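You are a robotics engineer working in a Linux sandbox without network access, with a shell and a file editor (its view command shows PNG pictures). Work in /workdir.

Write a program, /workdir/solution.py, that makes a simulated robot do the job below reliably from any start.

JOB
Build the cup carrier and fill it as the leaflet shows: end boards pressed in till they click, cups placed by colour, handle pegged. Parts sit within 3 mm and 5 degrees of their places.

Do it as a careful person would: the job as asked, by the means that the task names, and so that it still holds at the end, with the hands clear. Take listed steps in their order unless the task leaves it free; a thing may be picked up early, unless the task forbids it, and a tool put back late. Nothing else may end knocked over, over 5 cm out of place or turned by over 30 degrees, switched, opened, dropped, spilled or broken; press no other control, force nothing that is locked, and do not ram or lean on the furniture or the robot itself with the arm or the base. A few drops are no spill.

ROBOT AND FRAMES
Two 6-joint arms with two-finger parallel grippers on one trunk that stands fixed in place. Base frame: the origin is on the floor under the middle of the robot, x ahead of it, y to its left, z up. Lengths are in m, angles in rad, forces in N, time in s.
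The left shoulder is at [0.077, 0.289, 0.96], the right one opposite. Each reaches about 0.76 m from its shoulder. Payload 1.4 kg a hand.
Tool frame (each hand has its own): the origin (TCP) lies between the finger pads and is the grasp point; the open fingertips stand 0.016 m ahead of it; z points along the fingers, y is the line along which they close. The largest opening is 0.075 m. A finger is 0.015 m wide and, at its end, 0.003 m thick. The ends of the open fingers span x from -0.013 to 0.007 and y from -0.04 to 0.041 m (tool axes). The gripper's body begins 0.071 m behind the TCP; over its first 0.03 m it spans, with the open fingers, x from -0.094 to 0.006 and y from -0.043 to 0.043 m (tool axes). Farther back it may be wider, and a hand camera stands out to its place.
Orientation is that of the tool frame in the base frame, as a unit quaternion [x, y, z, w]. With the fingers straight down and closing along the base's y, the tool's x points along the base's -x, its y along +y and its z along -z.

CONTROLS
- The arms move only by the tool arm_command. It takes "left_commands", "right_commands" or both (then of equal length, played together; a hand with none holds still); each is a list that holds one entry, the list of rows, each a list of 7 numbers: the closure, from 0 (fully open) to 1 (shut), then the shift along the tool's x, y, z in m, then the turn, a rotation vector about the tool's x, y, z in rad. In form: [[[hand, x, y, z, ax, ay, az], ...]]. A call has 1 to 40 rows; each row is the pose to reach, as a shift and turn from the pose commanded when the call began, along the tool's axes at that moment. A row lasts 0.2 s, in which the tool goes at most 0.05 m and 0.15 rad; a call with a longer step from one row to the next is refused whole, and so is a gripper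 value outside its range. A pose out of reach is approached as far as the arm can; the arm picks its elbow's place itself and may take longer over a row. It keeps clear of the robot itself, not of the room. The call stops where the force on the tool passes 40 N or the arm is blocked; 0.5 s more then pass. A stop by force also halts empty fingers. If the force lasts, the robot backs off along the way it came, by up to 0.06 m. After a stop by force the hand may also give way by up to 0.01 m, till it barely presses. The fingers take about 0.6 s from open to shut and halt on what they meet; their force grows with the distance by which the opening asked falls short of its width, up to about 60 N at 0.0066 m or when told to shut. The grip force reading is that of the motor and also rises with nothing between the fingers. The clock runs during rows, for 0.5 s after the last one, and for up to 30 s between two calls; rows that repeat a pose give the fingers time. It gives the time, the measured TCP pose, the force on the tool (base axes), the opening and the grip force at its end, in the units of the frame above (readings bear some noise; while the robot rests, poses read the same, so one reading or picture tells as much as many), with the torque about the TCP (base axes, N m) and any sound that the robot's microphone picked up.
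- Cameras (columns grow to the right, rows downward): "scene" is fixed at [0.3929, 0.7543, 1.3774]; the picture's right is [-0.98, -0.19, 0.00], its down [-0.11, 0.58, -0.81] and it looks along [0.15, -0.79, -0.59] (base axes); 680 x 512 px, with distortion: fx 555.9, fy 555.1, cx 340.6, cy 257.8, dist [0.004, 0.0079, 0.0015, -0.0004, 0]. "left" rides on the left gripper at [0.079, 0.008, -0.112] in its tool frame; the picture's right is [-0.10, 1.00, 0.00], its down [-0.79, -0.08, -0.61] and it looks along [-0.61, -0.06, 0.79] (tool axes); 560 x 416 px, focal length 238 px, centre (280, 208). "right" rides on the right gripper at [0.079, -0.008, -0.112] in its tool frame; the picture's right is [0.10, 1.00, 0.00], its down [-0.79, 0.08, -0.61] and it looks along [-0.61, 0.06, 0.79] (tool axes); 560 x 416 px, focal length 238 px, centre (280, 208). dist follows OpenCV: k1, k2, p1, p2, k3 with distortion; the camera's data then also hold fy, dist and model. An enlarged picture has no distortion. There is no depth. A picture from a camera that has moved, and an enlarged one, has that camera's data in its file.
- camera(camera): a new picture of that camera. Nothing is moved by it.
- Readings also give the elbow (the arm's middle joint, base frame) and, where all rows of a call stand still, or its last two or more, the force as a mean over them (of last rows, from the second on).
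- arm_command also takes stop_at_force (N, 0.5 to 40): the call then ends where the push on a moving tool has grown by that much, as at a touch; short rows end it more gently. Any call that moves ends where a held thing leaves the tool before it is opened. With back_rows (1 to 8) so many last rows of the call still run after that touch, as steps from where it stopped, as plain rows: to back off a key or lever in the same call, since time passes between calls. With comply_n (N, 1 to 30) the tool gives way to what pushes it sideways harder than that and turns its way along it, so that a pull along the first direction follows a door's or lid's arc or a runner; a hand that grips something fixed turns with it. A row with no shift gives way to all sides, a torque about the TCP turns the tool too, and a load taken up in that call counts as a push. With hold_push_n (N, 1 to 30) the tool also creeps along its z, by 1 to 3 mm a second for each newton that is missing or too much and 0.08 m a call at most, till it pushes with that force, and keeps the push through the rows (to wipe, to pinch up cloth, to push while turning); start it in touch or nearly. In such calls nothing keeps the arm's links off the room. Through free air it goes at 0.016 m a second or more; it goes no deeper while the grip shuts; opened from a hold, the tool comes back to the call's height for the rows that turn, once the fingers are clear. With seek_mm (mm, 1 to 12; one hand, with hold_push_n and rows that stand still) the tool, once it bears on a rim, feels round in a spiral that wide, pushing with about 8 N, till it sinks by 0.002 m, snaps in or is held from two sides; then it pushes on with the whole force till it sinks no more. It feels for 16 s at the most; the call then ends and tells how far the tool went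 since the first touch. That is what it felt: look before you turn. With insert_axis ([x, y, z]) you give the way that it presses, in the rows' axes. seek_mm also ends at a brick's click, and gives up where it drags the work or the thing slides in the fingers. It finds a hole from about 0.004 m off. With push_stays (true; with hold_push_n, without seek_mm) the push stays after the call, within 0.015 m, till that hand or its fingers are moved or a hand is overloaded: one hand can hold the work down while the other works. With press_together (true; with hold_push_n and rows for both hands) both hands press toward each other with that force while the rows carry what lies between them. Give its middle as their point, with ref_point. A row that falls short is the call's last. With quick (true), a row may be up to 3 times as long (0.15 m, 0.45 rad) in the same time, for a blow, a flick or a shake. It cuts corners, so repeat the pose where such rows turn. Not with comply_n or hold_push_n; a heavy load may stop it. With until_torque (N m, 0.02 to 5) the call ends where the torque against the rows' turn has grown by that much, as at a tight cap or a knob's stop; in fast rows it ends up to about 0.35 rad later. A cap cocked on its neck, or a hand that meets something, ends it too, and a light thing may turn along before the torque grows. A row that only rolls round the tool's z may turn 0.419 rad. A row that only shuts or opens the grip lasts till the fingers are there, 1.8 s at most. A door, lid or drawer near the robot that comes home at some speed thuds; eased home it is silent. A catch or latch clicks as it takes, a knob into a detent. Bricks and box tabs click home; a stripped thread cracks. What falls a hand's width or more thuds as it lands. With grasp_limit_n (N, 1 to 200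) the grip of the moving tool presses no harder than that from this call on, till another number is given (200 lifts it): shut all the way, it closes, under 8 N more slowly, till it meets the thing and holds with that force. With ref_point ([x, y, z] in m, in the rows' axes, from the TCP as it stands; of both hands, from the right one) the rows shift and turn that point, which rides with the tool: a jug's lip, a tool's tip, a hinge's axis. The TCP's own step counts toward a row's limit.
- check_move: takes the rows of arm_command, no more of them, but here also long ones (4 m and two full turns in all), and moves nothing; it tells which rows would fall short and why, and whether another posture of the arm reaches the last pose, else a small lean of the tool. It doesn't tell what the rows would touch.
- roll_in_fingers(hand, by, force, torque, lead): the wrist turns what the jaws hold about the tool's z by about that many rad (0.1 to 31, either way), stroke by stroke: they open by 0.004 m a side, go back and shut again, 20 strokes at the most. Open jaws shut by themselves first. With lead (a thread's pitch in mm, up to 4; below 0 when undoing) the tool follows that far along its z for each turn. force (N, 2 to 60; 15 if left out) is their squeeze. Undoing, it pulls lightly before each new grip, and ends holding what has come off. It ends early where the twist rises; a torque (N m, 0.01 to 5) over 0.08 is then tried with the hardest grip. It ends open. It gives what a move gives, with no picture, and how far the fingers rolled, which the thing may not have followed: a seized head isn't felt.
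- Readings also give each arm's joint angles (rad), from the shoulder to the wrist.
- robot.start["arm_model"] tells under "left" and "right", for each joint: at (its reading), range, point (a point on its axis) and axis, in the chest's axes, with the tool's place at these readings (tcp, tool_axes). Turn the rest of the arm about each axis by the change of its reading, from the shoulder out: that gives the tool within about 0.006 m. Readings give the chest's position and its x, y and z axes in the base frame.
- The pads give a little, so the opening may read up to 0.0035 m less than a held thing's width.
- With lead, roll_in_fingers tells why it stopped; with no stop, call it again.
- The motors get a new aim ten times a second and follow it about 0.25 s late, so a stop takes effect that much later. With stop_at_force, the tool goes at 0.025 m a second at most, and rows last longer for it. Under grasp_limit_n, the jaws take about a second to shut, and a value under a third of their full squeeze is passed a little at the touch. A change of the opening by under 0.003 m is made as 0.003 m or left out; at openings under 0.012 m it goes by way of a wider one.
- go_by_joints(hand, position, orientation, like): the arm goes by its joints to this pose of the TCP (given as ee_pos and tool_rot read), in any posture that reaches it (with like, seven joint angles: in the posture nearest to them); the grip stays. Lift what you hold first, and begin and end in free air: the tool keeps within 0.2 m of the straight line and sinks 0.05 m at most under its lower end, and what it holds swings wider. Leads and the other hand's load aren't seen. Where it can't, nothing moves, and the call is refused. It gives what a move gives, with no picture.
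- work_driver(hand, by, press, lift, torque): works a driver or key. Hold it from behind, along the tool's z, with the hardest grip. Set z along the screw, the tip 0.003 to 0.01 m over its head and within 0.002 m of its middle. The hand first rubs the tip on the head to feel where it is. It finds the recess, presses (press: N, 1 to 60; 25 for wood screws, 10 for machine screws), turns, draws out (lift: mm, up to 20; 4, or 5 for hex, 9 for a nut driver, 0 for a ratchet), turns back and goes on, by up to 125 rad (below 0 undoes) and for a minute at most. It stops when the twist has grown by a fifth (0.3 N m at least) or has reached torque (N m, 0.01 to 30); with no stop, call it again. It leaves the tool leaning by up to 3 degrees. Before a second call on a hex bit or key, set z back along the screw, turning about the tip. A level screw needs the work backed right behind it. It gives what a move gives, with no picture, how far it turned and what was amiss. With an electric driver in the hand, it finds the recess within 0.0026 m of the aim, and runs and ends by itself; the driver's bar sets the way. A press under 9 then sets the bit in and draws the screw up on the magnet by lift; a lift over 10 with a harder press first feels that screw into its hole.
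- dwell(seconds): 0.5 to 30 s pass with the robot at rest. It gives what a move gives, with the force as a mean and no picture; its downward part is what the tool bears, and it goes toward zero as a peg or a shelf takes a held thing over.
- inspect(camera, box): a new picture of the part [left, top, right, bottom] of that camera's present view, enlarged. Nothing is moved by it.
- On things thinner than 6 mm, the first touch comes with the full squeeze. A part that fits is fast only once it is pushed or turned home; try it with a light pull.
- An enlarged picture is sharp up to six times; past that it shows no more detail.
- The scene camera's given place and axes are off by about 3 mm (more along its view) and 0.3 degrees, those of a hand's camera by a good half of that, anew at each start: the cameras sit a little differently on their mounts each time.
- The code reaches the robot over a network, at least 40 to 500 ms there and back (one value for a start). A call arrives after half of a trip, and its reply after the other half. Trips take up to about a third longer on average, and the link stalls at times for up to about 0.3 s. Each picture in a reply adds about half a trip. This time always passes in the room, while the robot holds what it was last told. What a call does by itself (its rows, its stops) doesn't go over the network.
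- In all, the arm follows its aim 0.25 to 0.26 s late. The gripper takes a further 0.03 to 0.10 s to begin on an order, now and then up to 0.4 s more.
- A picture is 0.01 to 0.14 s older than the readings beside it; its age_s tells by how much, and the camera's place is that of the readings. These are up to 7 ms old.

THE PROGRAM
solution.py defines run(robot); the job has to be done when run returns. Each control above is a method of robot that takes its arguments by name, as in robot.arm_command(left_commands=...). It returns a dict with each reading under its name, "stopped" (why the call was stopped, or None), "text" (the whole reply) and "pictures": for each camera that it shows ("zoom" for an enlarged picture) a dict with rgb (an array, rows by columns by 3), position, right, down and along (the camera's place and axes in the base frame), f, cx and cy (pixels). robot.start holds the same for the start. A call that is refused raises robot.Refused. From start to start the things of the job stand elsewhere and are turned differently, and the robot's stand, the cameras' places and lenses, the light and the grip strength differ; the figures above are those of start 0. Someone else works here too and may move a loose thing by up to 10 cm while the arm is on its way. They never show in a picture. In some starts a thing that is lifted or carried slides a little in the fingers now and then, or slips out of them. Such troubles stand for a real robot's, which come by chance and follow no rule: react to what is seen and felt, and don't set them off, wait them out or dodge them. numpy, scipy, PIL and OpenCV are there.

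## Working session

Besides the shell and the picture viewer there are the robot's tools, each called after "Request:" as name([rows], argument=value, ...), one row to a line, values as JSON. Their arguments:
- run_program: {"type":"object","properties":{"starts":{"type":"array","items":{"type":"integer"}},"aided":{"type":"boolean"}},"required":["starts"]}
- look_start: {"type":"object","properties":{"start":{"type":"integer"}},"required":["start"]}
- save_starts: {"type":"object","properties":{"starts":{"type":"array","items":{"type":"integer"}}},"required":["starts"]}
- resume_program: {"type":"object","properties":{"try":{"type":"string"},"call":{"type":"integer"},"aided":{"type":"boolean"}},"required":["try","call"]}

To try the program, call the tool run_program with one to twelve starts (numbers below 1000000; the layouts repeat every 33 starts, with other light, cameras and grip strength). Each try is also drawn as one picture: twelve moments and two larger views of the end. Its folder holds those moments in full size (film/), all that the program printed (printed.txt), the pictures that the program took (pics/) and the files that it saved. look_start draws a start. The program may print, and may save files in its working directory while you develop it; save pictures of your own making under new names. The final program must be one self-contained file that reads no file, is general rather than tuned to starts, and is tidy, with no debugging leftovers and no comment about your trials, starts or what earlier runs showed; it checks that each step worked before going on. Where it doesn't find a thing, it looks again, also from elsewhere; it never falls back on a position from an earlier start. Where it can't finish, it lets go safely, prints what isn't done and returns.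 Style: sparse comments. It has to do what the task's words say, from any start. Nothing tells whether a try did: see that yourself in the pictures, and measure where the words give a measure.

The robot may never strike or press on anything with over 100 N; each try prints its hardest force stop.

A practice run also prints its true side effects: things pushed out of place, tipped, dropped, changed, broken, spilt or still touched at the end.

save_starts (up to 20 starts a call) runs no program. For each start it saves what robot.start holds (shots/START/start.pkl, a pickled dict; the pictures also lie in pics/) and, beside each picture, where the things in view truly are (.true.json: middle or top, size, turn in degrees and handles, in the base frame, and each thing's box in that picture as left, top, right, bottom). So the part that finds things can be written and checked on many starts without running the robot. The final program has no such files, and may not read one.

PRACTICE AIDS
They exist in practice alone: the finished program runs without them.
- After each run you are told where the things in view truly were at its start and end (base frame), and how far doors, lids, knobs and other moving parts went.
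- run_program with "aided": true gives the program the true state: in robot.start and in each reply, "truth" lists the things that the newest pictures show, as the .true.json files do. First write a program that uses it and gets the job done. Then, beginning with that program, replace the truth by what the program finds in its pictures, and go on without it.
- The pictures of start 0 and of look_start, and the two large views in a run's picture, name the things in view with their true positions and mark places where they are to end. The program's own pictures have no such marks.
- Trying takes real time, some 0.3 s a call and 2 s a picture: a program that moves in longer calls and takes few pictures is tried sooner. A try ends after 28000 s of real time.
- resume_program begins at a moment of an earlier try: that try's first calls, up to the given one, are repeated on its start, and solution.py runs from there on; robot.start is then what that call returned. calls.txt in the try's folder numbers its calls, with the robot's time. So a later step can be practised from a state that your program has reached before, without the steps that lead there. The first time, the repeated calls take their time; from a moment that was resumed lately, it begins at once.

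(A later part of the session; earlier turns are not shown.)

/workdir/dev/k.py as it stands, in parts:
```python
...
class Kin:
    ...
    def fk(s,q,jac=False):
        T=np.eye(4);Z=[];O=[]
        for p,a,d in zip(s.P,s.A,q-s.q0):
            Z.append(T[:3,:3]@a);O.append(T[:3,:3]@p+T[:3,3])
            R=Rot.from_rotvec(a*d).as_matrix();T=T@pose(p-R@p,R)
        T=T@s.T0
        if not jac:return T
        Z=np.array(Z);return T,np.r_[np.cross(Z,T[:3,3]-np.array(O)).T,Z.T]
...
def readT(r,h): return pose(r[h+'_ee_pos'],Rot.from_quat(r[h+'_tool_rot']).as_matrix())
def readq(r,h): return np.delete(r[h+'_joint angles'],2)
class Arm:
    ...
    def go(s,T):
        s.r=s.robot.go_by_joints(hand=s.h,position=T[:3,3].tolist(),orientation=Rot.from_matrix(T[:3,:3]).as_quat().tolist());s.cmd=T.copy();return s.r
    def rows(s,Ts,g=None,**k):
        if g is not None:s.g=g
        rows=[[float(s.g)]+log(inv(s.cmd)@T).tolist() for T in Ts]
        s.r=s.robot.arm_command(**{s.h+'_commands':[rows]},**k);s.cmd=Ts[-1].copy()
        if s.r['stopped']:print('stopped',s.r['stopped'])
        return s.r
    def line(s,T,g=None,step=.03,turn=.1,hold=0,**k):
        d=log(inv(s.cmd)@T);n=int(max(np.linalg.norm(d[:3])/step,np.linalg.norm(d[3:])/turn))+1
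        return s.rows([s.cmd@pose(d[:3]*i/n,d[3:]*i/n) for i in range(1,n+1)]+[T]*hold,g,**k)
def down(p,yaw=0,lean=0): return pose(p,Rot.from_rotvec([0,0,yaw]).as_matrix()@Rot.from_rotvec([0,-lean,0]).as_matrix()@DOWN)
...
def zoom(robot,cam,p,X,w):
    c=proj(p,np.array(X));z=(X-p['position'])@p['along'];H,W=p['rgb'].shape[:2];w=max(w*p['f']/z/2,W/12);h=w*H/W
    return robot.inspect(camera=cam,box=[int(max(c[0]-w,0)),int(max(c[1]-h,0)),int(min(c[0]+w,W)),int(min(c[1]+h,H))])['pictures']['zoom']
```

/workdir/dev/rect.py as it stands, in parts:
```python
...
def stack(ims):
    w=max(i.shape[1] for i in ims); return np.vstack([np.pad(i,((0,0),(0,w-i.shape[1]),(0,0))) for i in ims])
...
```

View /workdir/dev/v/a.png

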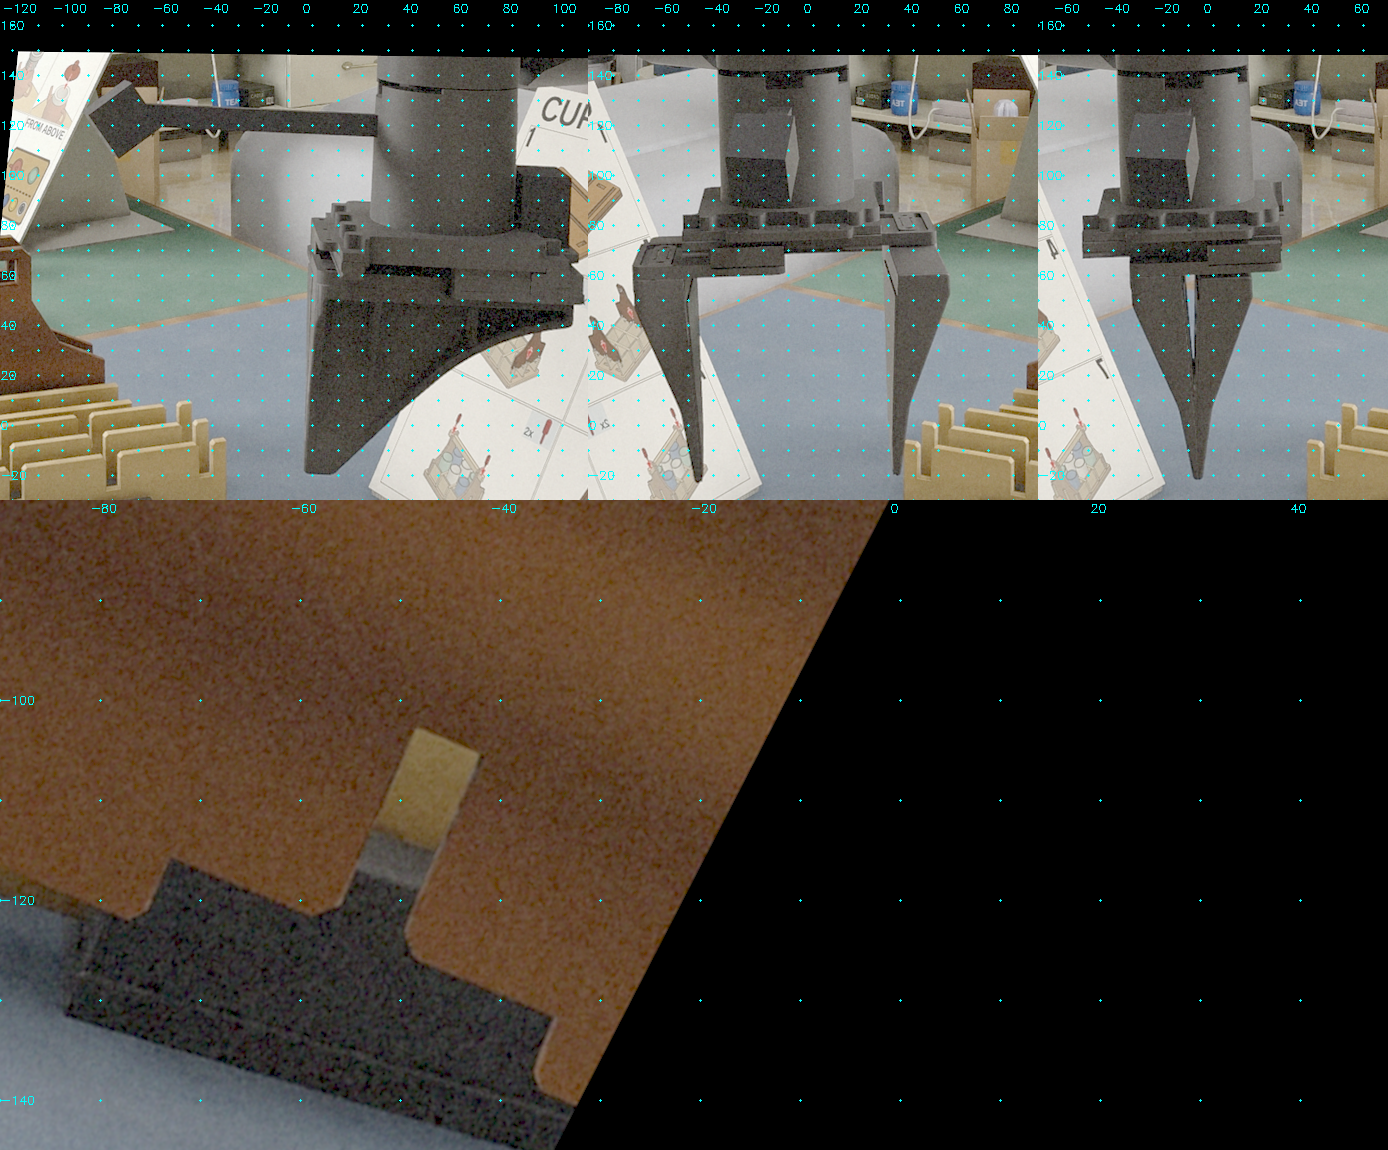

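```bash
cd /workdir
mkdir -p dev/src; cd dev; cat > src/a_geom.py <<'E'
import itertools
import math

import cv2
import numpy as np
from scipy import ndimage
from scipy.spatial.transform import Rotation

MM = 1e-3
DEG = math.pi / 180
TABLE = 0.73
EX, EY, EZ = np.eye(3)
DOWN = np.diag([-1.0, 1.0, -1.0, 1.0])
norm = np.linalg.norm


class Failed(Exception):
    pass


# ---------------------------------------------------------------- poses

def unit(v):
    return v / np.maximum(norm(v, axis=-1, keepdims=True), 1e-12)


def wrap(a, period=2 * math.pi):
    return (a + period / 2) % period - period / 2


def pose(p=(0, 0, 0), r=(0, 0, 0)):
    T = np.eye(4)
    T[:3, :3] = r if np.ndim(r) == 2 else cv2.Rodrigues(np.array(r, float))[0]
    T[:3, 3] = p
    return T


def shift(x=0.0, y=0.0, z=0.0):
    return pose((x, y, z))


def turn(x=0.0, y=0.0, z=0.0):
    return pose(r=(x, y, z))


def flat(x, y, yaw, z=TABLE):
    return pose((x, y, z), (0, 0, yaw))


def inv(T):
    out = np.eye(4)
    out[:3, :3] = T[:3, :3].T
    out[:3, 3] = -T[:3, :3].T @ T[:3, 3]
    return out


def twist(T):
    return np.r_[T[:3, 3], Rotation.from_matrix(T[:3, :3]).as_rotvec()]


def untwist(d):
    return pose(d[:3], d[3:])


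def apply(T, X):
    return np.asarray(X) @ T[:3, :3].T + T[:3, 3]


def yaw_of(T):
    return math.atan2(T[1, 0], T[0, 0])


def between(A, B, s):
    return A @ untwist(s * twist(inv(A) @ B))


def spread(xy, z, tilt, yaw):
    return np.array([xy * MM, xy * MM, z * MM, tilt * DEG, tilt * DEG, yaw * DEG])
E
cat > src/b_shapes.py <<'E'
# ---------------------------------------------------------------- shapes of the parts (drawn in mm)

def trapezoids(loops, normal):
    u = unit(np.cross(normal, np.eye(3)[np.argmin(np.abs(normal))]))
    v = np.cross(normal, u)
    a = np.vstack(loops)
    b = np.vstack([np.roll(loop, -1, 0) for loop in loops])
    ua, ub = a @ u, b @ u
    cuts = np.unique(np.round(ua, 4))
    out = []
    for lo, hi in zip(cuts, cuts[1:]):
        k = (ua - (lo + hi) / 2) * (ub - (lo + hi) / 2) < 0
        p, q = (a[k] + (b[k] - a[k]) * ((c - ua[k]) / (ub[k] - ua[k]))[:, None] for c in (lo, hi))
        order = np.argsort((p + q) @ v)
        out += [[p[i], q[i], q[j], p[j]] for i, j in zip(order[::2], order[1::2])]
    return out


def band(lower, upper):
    n = len(lower)
    return [[np.array([lower[i], lower[(i + 1) % n], upper[(i + 1) % n], upper[i]])] for i in range(n)]


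def tube(rings):
    return [face for lower, upper in zip(rings, rings[1:]) for face in band(lower, upper)]


def solid(rings, holes=(), pockets=()):
    """Faces of a body lofted through rings; holes run right through it, pockets open at its last ring."""
    faces = tube(rings)
    for h in (*holes, *pockets):
        faces += tube([ring[::-1] for ring in h])
    faces.append([rings[0][::-1]] + [h[0] for h in holes])
    faces.append([rings[-1]] + [h[-1][::-1] for h in (*holes, *pockets)])
    return faces + [[h[0]] for h in pockets]


class Shape:
    """A mesh: quads that hide things, and edges with the normals of their two faces."""

    def __init__(self, faces, hue=None):
        self.hue = hue
        quads, normals, sides = [], [], {}
        for loops in faces:
            loops = [p[norm(p - np.roll(p, 1, 0), axis=1) > 1e-6] for p in loops]
            area = np.cross(loops[0], np.roll(loops[0], -1, 0)).sum(0) if len(loops[0]) > 2 else np.zeros(3)
            if norm(area) < 1e-6:
                continue
            n = unit(area)
            simple = len(loops) == 1 and len(loops[0]) <= 4
            parts = [loops[0][[0, 1, 2, -1]]] if simple else trapezoids(loops, n)
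            quads += parts
            normals += [n] * len(parts)
            for p in loops:
                keys = [tuple(x) for x in np.round(p, 4)]
                for a, b in zip(keys, keys[1:] + keys[:1]):
                    sides[a, b] = n
        edges = [(a, b, n, sides[b, a]) for (a, b), n in sides.items()
                 if a < b and (b, a) in sides and n @ sides[b, a] < 0.9995]
        self.a, self.b, self.n1, self.n2 = np.array(edges).transpose(1, 0, 2) * [[[MM]], [[MM]], [[1]], [[1]]]
        self.sharp = (self.n1 * self.n2).sum(1) < 0.87
        self.quads, self.normals = np.array(quads) * MM, np.array(normals)
        self.lo, self.hi = self.quads.min((0, 1)), self.quads.max((0, 1))
        self.centre, self.radius = (self.lo + self.hi) / 2, norm(self.hi - self.lo) / 2
        self.corners = np.array(list(itertools.product(*zip(self.lo, self.hi))))


def oblong(hx, hy, z, x=0, y=0, cut=0):
    pts = [(hx, cut - hy), (hx, hy - cut), (hx - cut, hy), (cut - hx, hy),
           (-hx, hy - cut), (-hx, cut - hy), (cut - hx, -hy), (hx - cut, -hy)]
    return np.array([(x + a, y + b, z) for a, b in (pts if cut else pts[1::2])], float)


def circle(r, z, x=0, n=32):
    a = np.arange(n) * 2 * math.pi / n
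    return np.c_[x + r * np.cos(a), r * np.sin(a), np.full(n, float(z))]


def block(x0, x1, y0, y1, z0, z1):
    return solid([oblong((x1 - x0) / 2, (y1 - y0) / 2, z, (x0 + x1) / 2, (y0 + y1) / 2) for z in (z0, z1)])


def plate(half, thick, holes=()):
    """An upright board along x from the right half of its outline: rows of (x, z, bevel, up)."""
    half = np.array([(*p, 0, 0)[:4] for p in half], float)
    x, z, bevel, up = np.vstack([half, half[::-1] * [-1, 1, 1, 1]]).T
    face = z - bevel * up
    rings = [np.c_[x, y + 0 * x, h] for y, h in
             ((thick / 2, face), (thick / 2 - bevel, z), (bevel - thick / 2, z), (-thick / 2, face))]
    return solid(rings, holes)


def notch(x, width, mouth, root, cut, bevel=0):
    up = 1 if mouth > root else -1
    h = up * width / 2
    pts = [(x + h + up * cut, mouth, bevel, up), (x + h, mouth - up * cut), (x + h, root),
           (x - h, root), (x - h, mouth - up * cut), (x - h - up * cut, mouth, bevel, up)]
    return [p for p in pts if p[0] > 0]


def window(hx, hz, z, y):
    return oblong(hx, hz, 0, 0, z)[:, [0, 2, 1]] + [0, y, 0]


def pocket(hx, hy, x, y, cut):
    return [oblong(hx, hy, 6, x, y), oblong(hx, hy, 14 - cut, x, y), oblong(hx + cut, hy + cut, 14, x, y)]


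PITCH = 62
HOLE_Z = 122
PEG_X = 107
END_EDGE = [(74, 50), (40, 66), (18.5, 100), (18.5, 131), (11.5, 138)]
CUP_WALL = [(21, 0), (23.6, 8), (24.3, 72), (21.3, 72), (20, 8)]

BASE = Shape(solid([oblong(116, 77, z, cut=5) for z in (0, 14)], pockets=(
    [pocket(107.5, 3.4, 0, y, 1) for y in (-PITCH, 0, PITCH)]
    + [pocket(4.3, 10.3, x, y, 1) for x in (-93, 93) for y in (-31, 31)])), 'wood')
LONG = Shape(plate([(106, 0, 1, -1), (107, 1), (107, 50, 1, 1)] + notch(93, 9, 50, 29, 2, 1)
                   + notch(31, 9, 50, 29, 2, 1), 6), 'wood')
CROSS = Shape(plate(notch(0, 7.2, 0, 21, 2) + notch(PITCH, 7.2, 0, 21, 2) + [(74, 0), (74, 42)], 8), 'wood')
END = Shape(plate(notch(0, 7.2, 8, 29, 2) + [(21, 8), (21, 1.5), (22.5, 0), (39.5, 0), (41, 1.5), (41, 8)]
                  + notch(PITCH, 7.2, 8, 29, 2) + [(74, 8)] + END_EDGE, 8,
                  [[window(7.5 + c, 8.6 + c, HOLE_Z, y) for c, y in ((1.2, 4), (0, 2.8), (0, -2.8), (1.2, -4))]]),
            'wood')
BAR = Shape(solid([oblong(122, 7, z, cut=2.5) for z in (-8, 8)],
                  [[circle(r, z, x, 16) for r, z in ((3.6, -8), (3.6, 7), (4.6, 8))] for x in (-PEG_X, PEG_X)]), 'wood')
PEG = Shape(solid([circle(r, z, n=24) for r, z in
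                   ((2, -25), (3.2, -23), (3.2, 0), (7, 0), (7, 21), (5, 24))]), 'red')
CUPS = {hue: Shape(solid([circle(r, z) for r, z in CUP_WALL]), hue) for hue in ('blue', 'white', 'green')}
RACK = Shape(block(-56, 56, -125, 125, 0, 20), 'dark')
STAND = Shape(solid([oblong(50, 20, z) for z in (0, 28)],
                    [[circle(4, z, x, 12) for z in (0, 28)] for x in (-25, 25)]), 'wood')

# The finger, in tool axes: (height over the TCP, its back edge in x, its thickness).
FINGER_CUTS = [(-16, -7, 2.5), (0, -22, 5), (10, -34, 7), (30, -57, 15), (45, -96, 22), (62, -96, 24)]
FINGERS = [Shape(solid([oblong((6.5 - x) / 2, t / 2, -h, (6.5 + x) / 2, side * t / 2)
                        for h, x, t in FINGER_CUTS[::-1]])) for side in (-1, 1)]
PALM = Shape(block(-96, 7, -44, 44, -90, -60) + solid([circle(30, z, -44, 8) for z in (-200, -90)]))
BOOM = Shape(block(-15, 70, -14, 14, -128, -115) + block(68, 100, -20, 20, -138, -108))
E
cat > src/c_vision.py <<'E'
# ---------------------------------------------------------------- fitting the shapes to pictures

class Node:
    """A frame that rides on its parent; it may carry a shape."""

    def __init__(self, name, shape=None, T=None, parent=None):
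        self.name, self.shape, self.parent = name, shape, parent
        self.T = np.eye(4) if T is None else T

    def world(self):
        return self.T if self.parent is None else self.parent.world() @ self.T

    def chain(self):
        return [self] + ([] if self.parent is None else self.parent.chain())

    def attach(self, parent):
        T = self.world()
        self.parent, self.T = parent, T if parent is None else inv(parent.world()) @ T


def camera_pose(picture):
    u, _, vt = np.linalg.svd(np.c_[picture['right'], picture['down'], picture['along']])
    return pose(picture['position'], u @ vt)


def sample(image, uv):
    flat_uv = np.asarray(uv, np.float32).reshape(-1, 2)
    n = len(flat_uv)
    grid = np.zeros((n // 1024 + 1, 1024, 2), np.float32)
    grid.reshape(-1, 2)[:n] = flat_uv
    out = cv2.remap(image, grid, None, cv2.INTER_LINEAR, borderMode=cv2.BORDER_REPLICATE)
    return out.reshape(-1, *image.shape[2:])[:n].reshape(np.shape(uv)[:-1] + image.shape[2:])


def ramp(x, lo, hi):
    return np.clip((x - lo) / (hi - lo), 0, 1)


class View:
    """A picture without distortion, taken from the frame `eye`."""

    def __init__(self, picture, eye):
        self.eye = eye
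        self.f = float(picture['f'])
        self.c = np.array([picture['cx'], picture['cy']], float) - PIXEL_MIDDLE
        rgb = np.ascontiguousarray(picture['rgb'])
        self.size = np.array(rgb.shape[1::-1])
        if picture.get('dist') is not None:
            K, straight = (np.array([[self.f, 0, self.c[0]], [0, fy, self.c[1]], [0, 0, 1]])
                           for fy in (picture.get('fy', self.f), self.f))
            maps = cv2.initUndistortRectifyMap(K, np.array(picture['dist'], float), None, straight,
                                               rgb.shape[1::-1], cv2.CV_32FC1)
            rgb = cv2.remap(rgb, *maps, cv2.INTER_CUBIC, borderMode=cv2.BORDER_REPLICATE)
        self.rgb = rgb
        self.tones = {}
        self.maps = {}

    def tone(self, blur):
        if blur not in self.tones:
            self.tones[blur] = np.log(cv2.GaussianBlur(self.rgb.astype(np.float32), (0, 0), blur) + 14)
        return self.tones[blur]

    def pixels(self, P):
        return self.f * P[..., :2] / np.maximum(P[..., 2:], 1e-3) + self.c

    def project(self, X):
        return self.pixels(apply(inv(self.eye.world()), X))

    def inside(self, uv, margin=2):
        return ((uv >= margin) & (uv <= self.size - 1 - margin)).all(-1)

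    def rays(self, uv):
        uv = np.asarray(uv, float)
        return np.concatenate([(uv - self.c) / self.f, np.ones(uv.shape[:-1] + (1,))], -1)

    def on_level(self, uv, z):
        T = self.eye.world()
        d = self.rays(uv) @ T[:3, :3].T
        return T[:3, 3] + d * ((z - T[2, 3]) / d[..., 2:])

    def cast(self, P, nodes):
        """For rays through the camera points P: the nearest hit (1 is at P itself) and its node's number."""
        near, who = np.full(len(P), np.inf), np.full(len(P), -1)
        from_world = inv(self.eye.world())
        for k, node in enumerate(nodes):
            s, T = node.shape, from_world @ node.world()
            origin, d = inv(T)[:3, 3], P @ T[:3, :3] + 1e-12
            t0, t1 = (s.lo - origin) / d, (s.hi - origin) / d
            enter, leave = np.minimum(t0, t1).max(1), np.maximum(t0, t1).min(1)
            pick = np.flatnonzero((enter <= leave) & (leave > 0) & (enter < near))
            depth = ((s.quads[:, 0] - origin) * s.normals).sum(1)
            front = depth < -1e-7
            if not len(pick) or not front.any():
                continue
            V = s.quads[front] - origin
            d = d[pick]
            walls = np.cross(V, np.roll(V, -1, 1)).transpose(1, 2, 0)
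            hit = d @ walls[0] <= 1e-14
            for wall in walls[1:]:
                hit &= d @ wall <= 1e-14
            i, j = np.nonzero(hit)
            t = depth[front][j] / np.minimum((d[i] * s.normals[front][j]).sum(1), -1e-12)
            best = np.full(len(pick), np.inf)
            np.minimum.at(best, i, t)
            closer = best < near[pick]
            near[pick[closer]], who[pick[closer]] = best[closer], k
        return near, who

    def sees(self, X, nodes, slack=0.4 * MM):
        P = apply(inv(self.eye.world()), X)
        return (P[:, 2] > 0.02) & self.inside(self.pixels(P)) & (self.cast(P, nodes)[0] > 1 - slack / norm(P, axis=1))


PIXEL_MIDDLE = 0.5


class Outline:
    """Points on the edges of a node that a view can see, and the picture's edges near each of them."""

    def __init__(self, view, node, hiders, gap):
        self.view, self.node = view, node
        s, T = node.shape, inv(view.eye.world()) @ node.world()
        sight = unit(inv(T)[:3, 3] - (s.a + s.b) / 2)
        f1, f2 = (s.n1 * sight).sum(1), (s.n2 * sight).sum(1)
        rim = (f1 > 0) != (f2 > 0)
        A, B = apply(T, s.a), apply(T, s.b)
        k = np.flatnonzero((rim | (s.sharp & (f1 > 0))) & (np.maximum(A[:, 2], B[:, 2]) > 0.03))
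        length = norm(np.cross(s.b[k] - s.a[k], sight[k]), axis=1) * view.f / np.maximum((A + B)[k, 2] / 2, 0.08)
        count = np.clip(np.round(length / gap), 1, 150).astype(int)
        e = np.repeat(k, count)
        along = (np.arange(len(e)) - np.repeat(np.cumsum(count) - count, count) + 0.5) / np.repeat(count, count)
        span = np.repeat(length / count, count)
        X = s.a[e] + (s.b - s.a)[e] * along[:, None]
        ok = span > 1.2
        ok[ok] = view.sees(apply(node.world(), X[ok]), hiders)
        e = e[ok]
        self.X, self.span, self.rim = X[ok], np.minimum(span[ok], gap), rim[e]
        self.tangent, self.out = unit(s.b - s.a)[e], unit(s.n1 + s.n2)[e]
        self.weight = self.span / gap
        self.edge = e

    def locate(self):
        T = inv(self.view.eye.world()) @ self.node.world()
        self.P = apply(T, self.X)
        return self.view.pixels(self.P)

    def aim(self):
        self.uv = self.locate()
        R = (inv(self.view.eye.world()) @ self.node.world())[:3, :3]
        self.along = unit(self.view.pixels(self.P + 1e-4 * self.tangent @ R.T) - self.uv)
        self.normal = self.along[:, ::-1] * [1, -1]
        outward = self.view.pixels(self.P + 1e-4 * self.out @ R.T) - self.uv
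        self.normal *= np.where((self.normal * outward).sum(1) < 0, -1, 1)[:, None]

    def profile(self, reach, blur):
        """Strength of the picture's edges along each point's normal."""
        self.aim()
        step = max(0.5, blur * 0.6)
        pad = int(round((1.2 + blur) / step))
        offsets = np.arange(-int(reach / step) - pad, int(reach / step) + pad + 1) * step
        side = np.linspace(-0.4, 0.4, 5)[:, None, None] * self.span[:, None] * self.along
        grid = (self.uv + side)[:, :, None] + offsets[:, None] * self.normal[:, None]
        tone = sample(self.view.tone(blur), grid).mean(0)
        slope = (tone[:, pad + 1:tone.shape[1] - pad + 1] - tone[:, pad - 1:-pad - 1]) * (0.6 + blur) / step
        grey = slope.mean(2)
        strength = np.sqrt(grey ** 2 + 1.5 * ((slope - grey[..., None]) ** 2).sum(2))
        own = hue_score(tone, self.node.shape.hue, self.view)
        inner, outer = own[:, :-2 * pad], own[:, 2 * pad:]
        fits = np.where(self.rim[:, None], inner, np.maximum(inner, outer))
        return offsets[pad:-pad], strength, 0.1 + 0.9 * fits

    def search(self, reach, blur):
        offsets, g, fits = self.profile(reach, blur)
        left, mid, right = g[:, :-2], g[:, 1:-1], g[:, 2:]
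        worth = np.where((mid > left) & (mid >= right), ramp(mid, 0.015, 0.3) ** 0.7 * fits[:, 1:-1], 0)
        where = offsets[1:-1] + (offsets[1] - offsets[0]) * np.clip(
            (right - left) / np.maximum(2 * (2 * mid - left - right), 1e-9), -0.5, 0.5)
        top = np.argsort(-worth, 1)[:, :5]
        self.found, self.worth = np.take_along_axis(where, top, 1), np.take_along_axis(worth, top, 1)

    def match(self, width):
        miss = self.found - ((self.locate() - self.uv) * self.normal).sum(1)[:, None]
        w = self.worth * np.exp(-0.5 * (miss / width) ** 2)
        total = w.sum(1)
        return (w * miss).sum(1) / (total + 1e-9), total / (total + 0.12)

    def jacobian(self, free):
        eye, P = self.view.eye.world(), self.P
        grad = np.c_[self.normal, -(self.normal * P[:, :2]).sum(1) / P[:, 2]] * (self.view.f / P[:, 2:]) @ eye[:3, :3].T
        X = apply(eye, P)
        J = np.zeros((len(P), 6 * len(free)))
        for i, node in enumerate(free):
            sign = (node in self.node.chain()) - (node in self.view.eye.chain())
            if sign:
                T = node.world()
                J[:, 6 * i:6 * i + 6] = sign * np.c_[grad @ T[:3, :3], np.cross(X - T[:3, 3], grad) @ T[:3, :3]]
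        return J


COARSE = [(14, 2.0, 6, 3), (7, 1.2, 3, 1.5), (4, 0.7, 1.5, 0.7), (3, 0.7, 0.8, 0.6)]
FINE = COARSE[1:]


class Fit:
    """Moves the nodes in `free` (node: spread of its prior) till the edges of `nodes` lie on those in the views."""

    def __init__(self, views, nodes, hiders, free, stages=COARSE, priors=None, gap=9):
        order = list(free)
        priors = {**{n: n.T.copy() for n in order}, **(priors or {})}
        stiff = np.concatenate([np.maximum(free[n], 1e-6) ** -2.0 for n in order] or [np.zeros(0)])
        H = np.diag(stiff)
        for k, (reach, blur, wide, narrow) in enumerate(stages):
            if k % 2 == len(stages) % 2 or k == 0:
                lines = [Outline(v, n, hiders, gap) for v in views for n in nodes]
                lines = [o for o in lines if len(o.X)]
            for o in lines:
                o.search(reach, blur)
            J = np.vstack([o.jacobian(order) for o in lines] or [np.zeros((0, len(stiff)))])
            for width in np.geomspace(wide, narrow, 6) if lines and order else ():
                miss, w = np.hstack([np.array(o.match(width)) * [o.weight ** 0, o.weight] for o in lines])
                w = w / (1.0 + width) ** 2
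                off = np.concatenate([twist(inv(priors[n]) @ n.T) for n in order])
                H = J.T @ (J * w[:, None]) + np.diag(stiff)
                step = 1.3 * np.linalg.solve(H, J.T @ (w * miss) - stiff * off)
                for i, n in enumerate(order):
                    n.T = n.T @ untwist(step[6 * i:6 * i + 6])
        self.lines, self.order, self.covariance = lines, order, np.linalg.inv(H)
        self.cost = sum(((twist(inv(priors[n]) @ n.T) / np.maximum(free[n], 1e-6)) ** 2).sum() for n in order)
        for o in lines:
            o.hold = o.match(0.8)[1]

    def support(self, node=None, view=None):
        """The share of edge points that the pictures bear out, and their number."""
        lines = [o for o in self.lines if node in (None, o.node) and view in (None, o.view)]
        count = sum(o.weight.sum() for o in lines)
        return sum((o.hold * o.weight).sum() for o in lines) / max(count, 1e-6), count

    def doubt(self, node):
        i = 6 * self.order.index(node)
        return np.sqrt(np.diag(self.covariance)[i:i + 6])


def hue_score(tone, hue, view):
    rg, gb = tone[..., 0] - tone[..., 1], tone[..., 1] - tone[..., 2]
    if hue == 'wood':
        return ramp(rg + gb, 0.12, 0.35)
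    return np.ones_like(rg)
E
cat > dbg.py <<'E'
import glob,pickle,json,sys,time
for f in sorted(glob.glob('/workdir/dev/src/*.py')): exec(compile(open(f).read(),f,'exec'),globals())
np.set_printoptions(precision=4,suppress=True,linewidth=190)
def load(s): return pickle.load(open(f'/workdir/shots/{s}/start.pkl','rb'))
def truth(s):
    T={}
    for c in ['scene','left','right']:
        for t in json.load(open(f'/workdir/shots/{s}/pics/000_{c}.true.json'))['things']: T[(t['name'],tuple(t['centre']))]=t
    return list(T.values())
def tnodes(tr):
    N={}
    g=lambda n:[t for t in tr if t['name']==n]
    t=g('carrier base')[0];N['base']=Node('base',BASE,flat(*t['centre'][:2],t['yaw']*DEG))
    L=g('long slat');C=g('cross slat')
    pts=np.array([t['centre'][:2] for t in sorted(L+C,key=lambda t:t['centre'][1])]);d=unit(pts[-1]-pts[0]);yaw=math.atan2(d[1],d[0])-math.pi/2
    c=pts.mean(0)+d*.036
    N['rack']=Node('rack',RACK,flat(*c,yaw))
    for i,s in enumerate([LONG]*3+[CROSS]*2+[END]*2): N[f'p{i}']=Node(f'p{i}',s,shift(0,(i-3)*.036,.006),N['rack'])
    t=g('handle bar')[0];N['bar']=Node('bar',BAR,flat(*t['centre'][:2],t['yaw']*DEG,.738))
    for i,t in enumerate(g('tall tea cup')): N[f'c{i}']=Node(f'c{i}',CUPS['white'],flat(*t['centre'][:2],0))
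    return N
def draw(view,nodes,hiders,sc=2,fit=None,gain=.7):
    im=cv2.resize((255*(view.rgb/255.)**gain).astype(np.uint8),None,fx=sc,fy=sc,interpolation=cv2.INTER_CUBIC)
    for o in ([o for o in fit.lines if o.view is view] if fit else [Outline(view,n,hiders,7) for n in nodes]):
        if not len(o.X):continue
        o.aim()
        for i,(u,a,s) in enumerate(zip(o.uv,o.along,o.span)):
            col=(0,255,255) if not fit else (0,255,0) if o.hold[i]>.4 else (255,0,255)
            p,q=[tuple(np.round(((u+k*a*s*.2+.5)*sc-.5)*16).astype(int)) for k in (-1,1)]
            cv2.line(im,p,q,col,1,cv2.LINE_AA,4)
    return im
def grid(ims,cols,f='/workdir/dev/v/a.png'):
    h=max(i.shape[0] for i in ims);w=max(i.shape[1] for i in ims)
    ims=[np.pad(i,((0,h-i.shape[0]),(0,w-i.shape[1]),(0,0))) for i in ims]
    while len(ims)%cols: ims.append(ims[0]*0)
    cv2.imwrite(f,np.vstack([np.hstack(ims[i:i+cols]) for i in range(0,len(ims),cols)])[...,::-1])
def tw(T): d=twist(T); return np.round(np.r_[d[:3]*1e3,d[3:]/DEG],2)
E
cat > t1.py <<'E'
from dbg import *
Z=pickle.load(open('../runs/007_start8/z.pkl','rb'))
ims=[]
for key in ('longpre','longat'):
    r,p=Z[key];N=tnodes(truth(8))
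    eye=Node('eye',None,camera_pose(p));v=View(p,eye);T0=eye.T.copy()
    nodes=[n for k,n in N.items() if k[0] in 'pb']
    from k import readT
    H=readT(r,'left');w=r['left_grip_width']
    G=[Node('f',FINGERS[i],inv(T0)@H@shift(y=(i-.5)*w),eye) for i in (0,1)]+[Node('p',PALM,inv(T0)@H,eye)]
    hid=nodes+[N['rack']]+G
    ims.append(draw(v,nodes+G,hid,1.5))
    t=time.time()
    f=Fit([v],nodes,hid,{eye:spread(10,10,4,4),N['rack']:spread(2,0,0,1)},[(25,3,12,6)]+COARSE)
    print(time.time()-t,f.support(),tw(inv(T0)@eye.T),f.doubt(eye))
    ims.append(draw(v,nodes,hid,1.5,f))
grid(ims,2)
E
python3 t1.py
```

```text
0.12425494194030762 (np.float64(0.690707472755953), np.float64(833.1300449475857)) [-4.65  0.39 -0.17  0.43  1.93 -1.58] [0.0008 0.0007 0.0004 0.0024 0.0024 0.0013]
0.11828446388244629 (np.float64(0.6697063694638665), np.float64(751.5943093992995)) [-5.37 -0.88 -1.03  0.25  1.89 -1.58] [0.0008 0.0008 0.0008 0.0017 0.0025 0.0019]
```

View /workdir/dev/v/a.png

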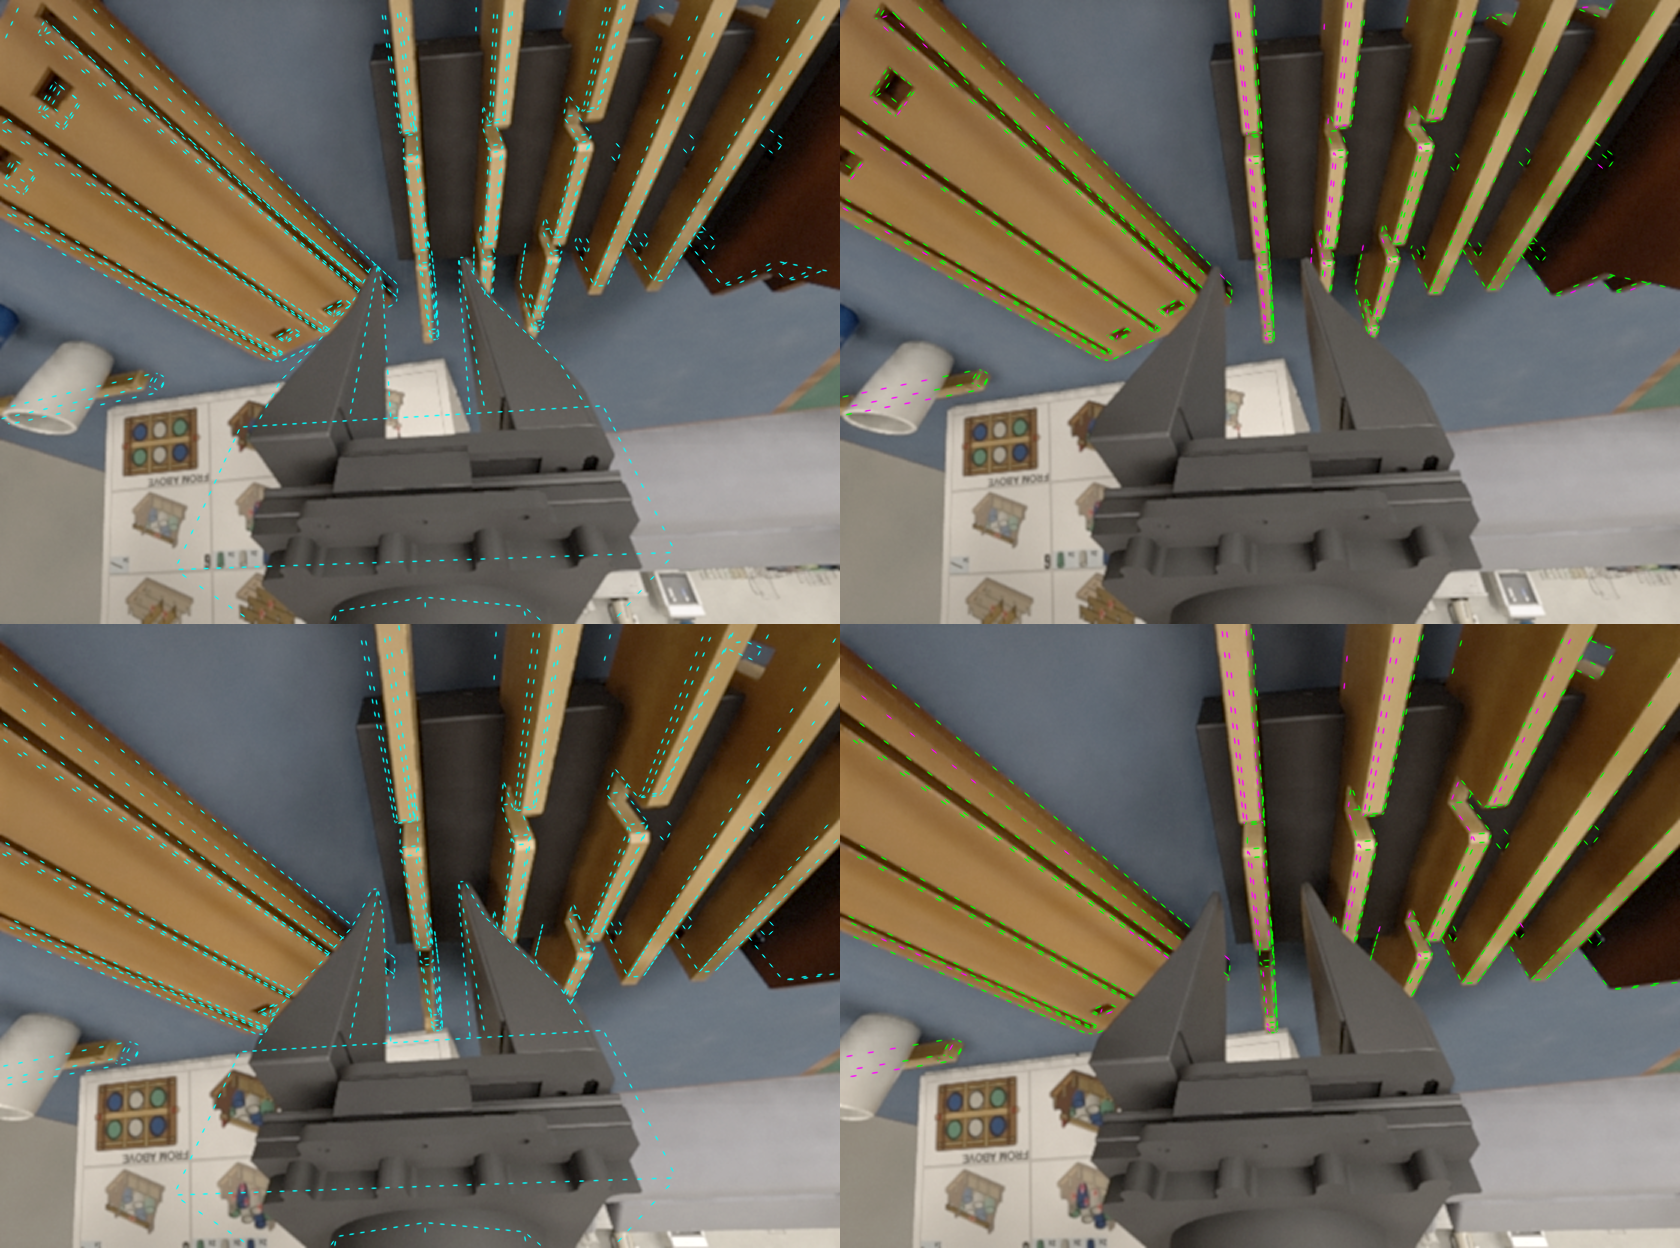

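```bash
cd /workdir/dev; cat > src/d_kin.py <<'E'
# ---------------------------------------------------------------- the arm's joints

Q_LOW = np.array([-2.583, -1.536, 0.035, -1.536, 0.035, -2.059])
Q_HIGH = np.array([3.019, 2.059, 3.054, 1.536, 3.107, 2.059])
UPPER_ARM, FOREARM, FOREARM_BEND = 0.264, math.hypot(0.245, 0.06), math.atan2(0.06, 0.245)
WRIST_LINK, WRIST = 0.074, np.array([-0.044, 0.0, -0.1663])


def links(side, q):
    """The frames of the six joints and the tool's pose; side is 1 for the left arm, -1 for the right."""
    steps = [(shift(0.06, 0.3 * side, 0.96), turn(z=-side * q[0])), (shift(x=0.02), turn(y=q[1])),
             (shift(z=UPPER_ARM), turn(y=q[2] - math.pi / 2)), (shift(0.245, 0, 0.06), turn(y=q[3] - math.pi / 2)),
             (shift(z=-WRIST_LINK), turn(x=side * (q[4] - math.pi / 2))), (np.eye(4), turn(z=side * q[5]))]
    frames = list(itertools.accumulate((a @ b for a, b in steps), np.matmul))
    return frames + [frames[-1] @ DOWN @ pose(-WRIST)]


def forward(side, q):
    return links(side, q)[-1]


def joint_rates(side, q):
    frames = links(side, q)
    axes = np.array([sign * F[:3, k] for F, k, sign in zip(frames, (2, 1, 1, 1, 0, 2), (-side, 1, 1, 1, side, side))])
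    arms = frames[-1][:3, 3] - np.array([F[:3, 3] for F in frames[:6]])
    return np.r_[np.cross(axes, arms).T, axes.T]


def backward(side, T):
    """Joint angles (elbow up) for one pose or a stack of poses, and how far they stay inside their limits."""
    R = T[..., :3, :3]
    x, y, z = np.moveaxis(T[..., :3, 3] + R @ WRIST - [0.06, 0.3 * side, 0.96], -1, 0)
    az = np.arctan2(y, x)
    c, s = np.cos(az)[..., None], np.sin(az)[..., None]
    M = R @ DOWN[:3, :3]
    radial, sideways, up = c * M[..., 0, :] + s * M[..., 1, :], c * M[..., 1, :] - s * M[..., 0, :], M[..., 2, :]
    pitch = np.arctan2(radial[..., 2], up[..., 2])
    r, h = np.hypot(x, y) - 0.02 + WRIST_LINK * np.sin(pitch), z + WRIST_LINK * np.cos(pitch)
    cos_elbow = (r * r + h * h - UPPER_ARM ** 2 - FOREARM ** 2) / (2 * UPPER_ARM * FOREARM)
    elbow = np.arccos(np.clip(cos_elbow, -1, 1))
    q2 = np.arctan2(r, h) - np.arctan2(FOREARM * np.sin(elbow), UPPER_ARM + FOREARM * np.cos(elbow))
    q3 = elbow + FOREARM_BEND
    q = np.stack([-side * az, q2, q3, pitch + math.pi - q2 - q3,
                  math.pi / 2 - side * np.arcsin(np.clip(sideways[..., 2], -1, 1)),
                  side * np.arctan2(sideways[..., 0], sideways[..., 1])], -1)
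    return q, np.minimum(np.minimum(q - Q_LOW, Q_HIGH - q).min(-1), 3 * (0.97 - cos_elbow))
E
cat > ../solution.py <<'E'
import sys; sys.path.insert(0,'/workdir/dev')
from dbg import *
import k
def run(robot):
    out=[];rng=np.random.default_rng(1)
    tr=robot.start['truth'];N=tnodes(tr);B=N['base'].T
    A={'left':k.Arm(robot,'left'),'right':k.Arm(robot,'right')}
    A['right'].go(k.down([.25,-.5,1.0]));A['left'].go(k.down([.25,.5,1.0]))
    for h,side in (('left',1),('right',-1)):
        a=A[h];C=inv(k.readT(robot.start,h))@camera_pose(robot.start['pictures'][h])
        n=0;last=None
        while n<22:
            T=turn(z=rng.uniform(-2.2,2.2)-side*.6)@turn(rng.uniform(-.35,.35),rng.uniform(-.8,.3))@DOWN
            ray=(T@C)[:3,:3]@unit(np.array([rng.uniform(-.5,.5),-.45,1]))
            T[:3,3]=B[:3,3]-ray*rng.uniform(.22,.4)-(T@C)[:3,3]
            q,m=backward(side,T)
            if m<.1 or T[2,3]<.89 or (T@C)[2,3]<.93 or T[0,3]>.56 or (T@C)[0,3]<.2 or T[1,3]>.3: continue
            try:a.go(T)
            except robot.Refused as e: print('refused',e);continue
            r=robot.dwell(seconds=.5)
            out.append(dict(kind='big',h=h,cmd=T,r=r,p=robot.camera(camera=h)['pictures'][h]));n+=1
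        T=k.down([B[0,3]+.02,B[1,3]+side*0.01,.86],-side*.6,.3);a.go(shift(z=.08)@T);a.line(T)
        q0=backward(side,T)[0]
        for j in (0,1,4,5) if side==1 else ():
            for d in (-.04,0,.04,0):
                q=q0.copy();q[j]+=d;r=a.rows([forward(side,q)]*2)
                out.append(dict(kind='lash',j=j,h=h,cmd=a.cmd,r=r,p=robot.inspect(camera=h,box=[140,0,420,208])['pictures']['zoom']))
        q=q0.copy()
        for i in range(70):
            q=q0+(q-q0)*.8+rng.normal(size=6)*rng.choice([.003,.006,.015]);r=a.rows([forward(side,q)])
            out.append(dict(kind='fric',h=h,cmd=a.cmd,r=r))
            if i%10==0:
                r=robot.dwell(seconds=2);out.append(dict(kind='dwell',h=h,cmd=a.cmd,r=r))
        a.line(shift(z=.08)@T);a.go(k.down([.25,.5*side,1.0]))
    sc=robot.start['pictures']['scene']
    out.append(dict(kind='scene',p=k.zoom(robot,'scene',sc,B[:3,3],.36)))
    out.append(dict(kind='scene',p=k.zoom(robot,'scene',sc,N['rack'].T[:3,3],.4)))
    pickle.dump((tr,robot.start,out),open('z.pkl','wb'))
E
python3 - <<'E'
from dbg import *
for s in (0,5):
  d=load(s)
  for h,side in (('left',1),('right',-1)):
    import k
    T=k.readT(d,h);q=k.readq(d,h);print(tw(inv(T)@forward(side,q)),backward(side,T),q, tw(inv(T)@camera_pose(d['pictures'][h])))
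q=np.array([.3,.5,1.2,1.,1.9,-1.]);print(backward(1,forward(1,q)),backward(-1,forward(-1,q)),np.abs(joint_rates(-1,q)-k.Kin('right').fk(q,True)[1]).max())
E
```

```text
[-0.18 -0.3  -0.01  0.   -0.04  0.  ] (array([0.5844, 0.3484, 1.542 , 1.2512, 1.5636, 0.5784]), np.float64(0.28477632751545245)) [0.585 0.349 1.541 1.251 1.564 0.579] [  78.5     7.75 -112.54  -28.46  -31.35   91.67]
[ 0.28  0.27  0.02 -0.06  0.02  0.17] (array([-0.6414,  0.0893,  1.6015,  1.4412,  1.5836, -0.6375]), np.float64(0.09479260406525514)) [-0.642  0.089  1.602  1.442  1.583 -0.635] [  78.47   -7.81 -112.39  -30.53  -27.76   81.12]
[ 0.05  0.07  0.33  0.06  0.01 -0.06] (array([-0.6311,  0.0903,  1.5924,  1.4495,  1.5838, -0.6212]), np.float64(0.08652413602117992)) [-0.632  0.091  1.593  1.449  1.583 -0.621] [  79.04    7.69 -112.4   -28.45  -31.3    91.84]
[ 0.07 -0.12  0.13 -0.01  0.09  0.06] (array([-0.5247,  0.0856,  1.6747,  1.3762,  1.5795, -0.5207]), np.float64(0.15976144621885746)) [-0.525  0.087  1.674  1.377  1.58  -0.52 ] [  79.17   -7.74 -112.63  -30.65  -27.65   81.18]
(array([ 0.3,  0.5,  1.2,  1. ,  1.9, -1. ]), np.float64(0.536)) (array([ 0.3,  0.5,  1.2,  1. ,  1.9, -1. ]), np.float64(0.536)) 2.7755575615628914e-16
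```

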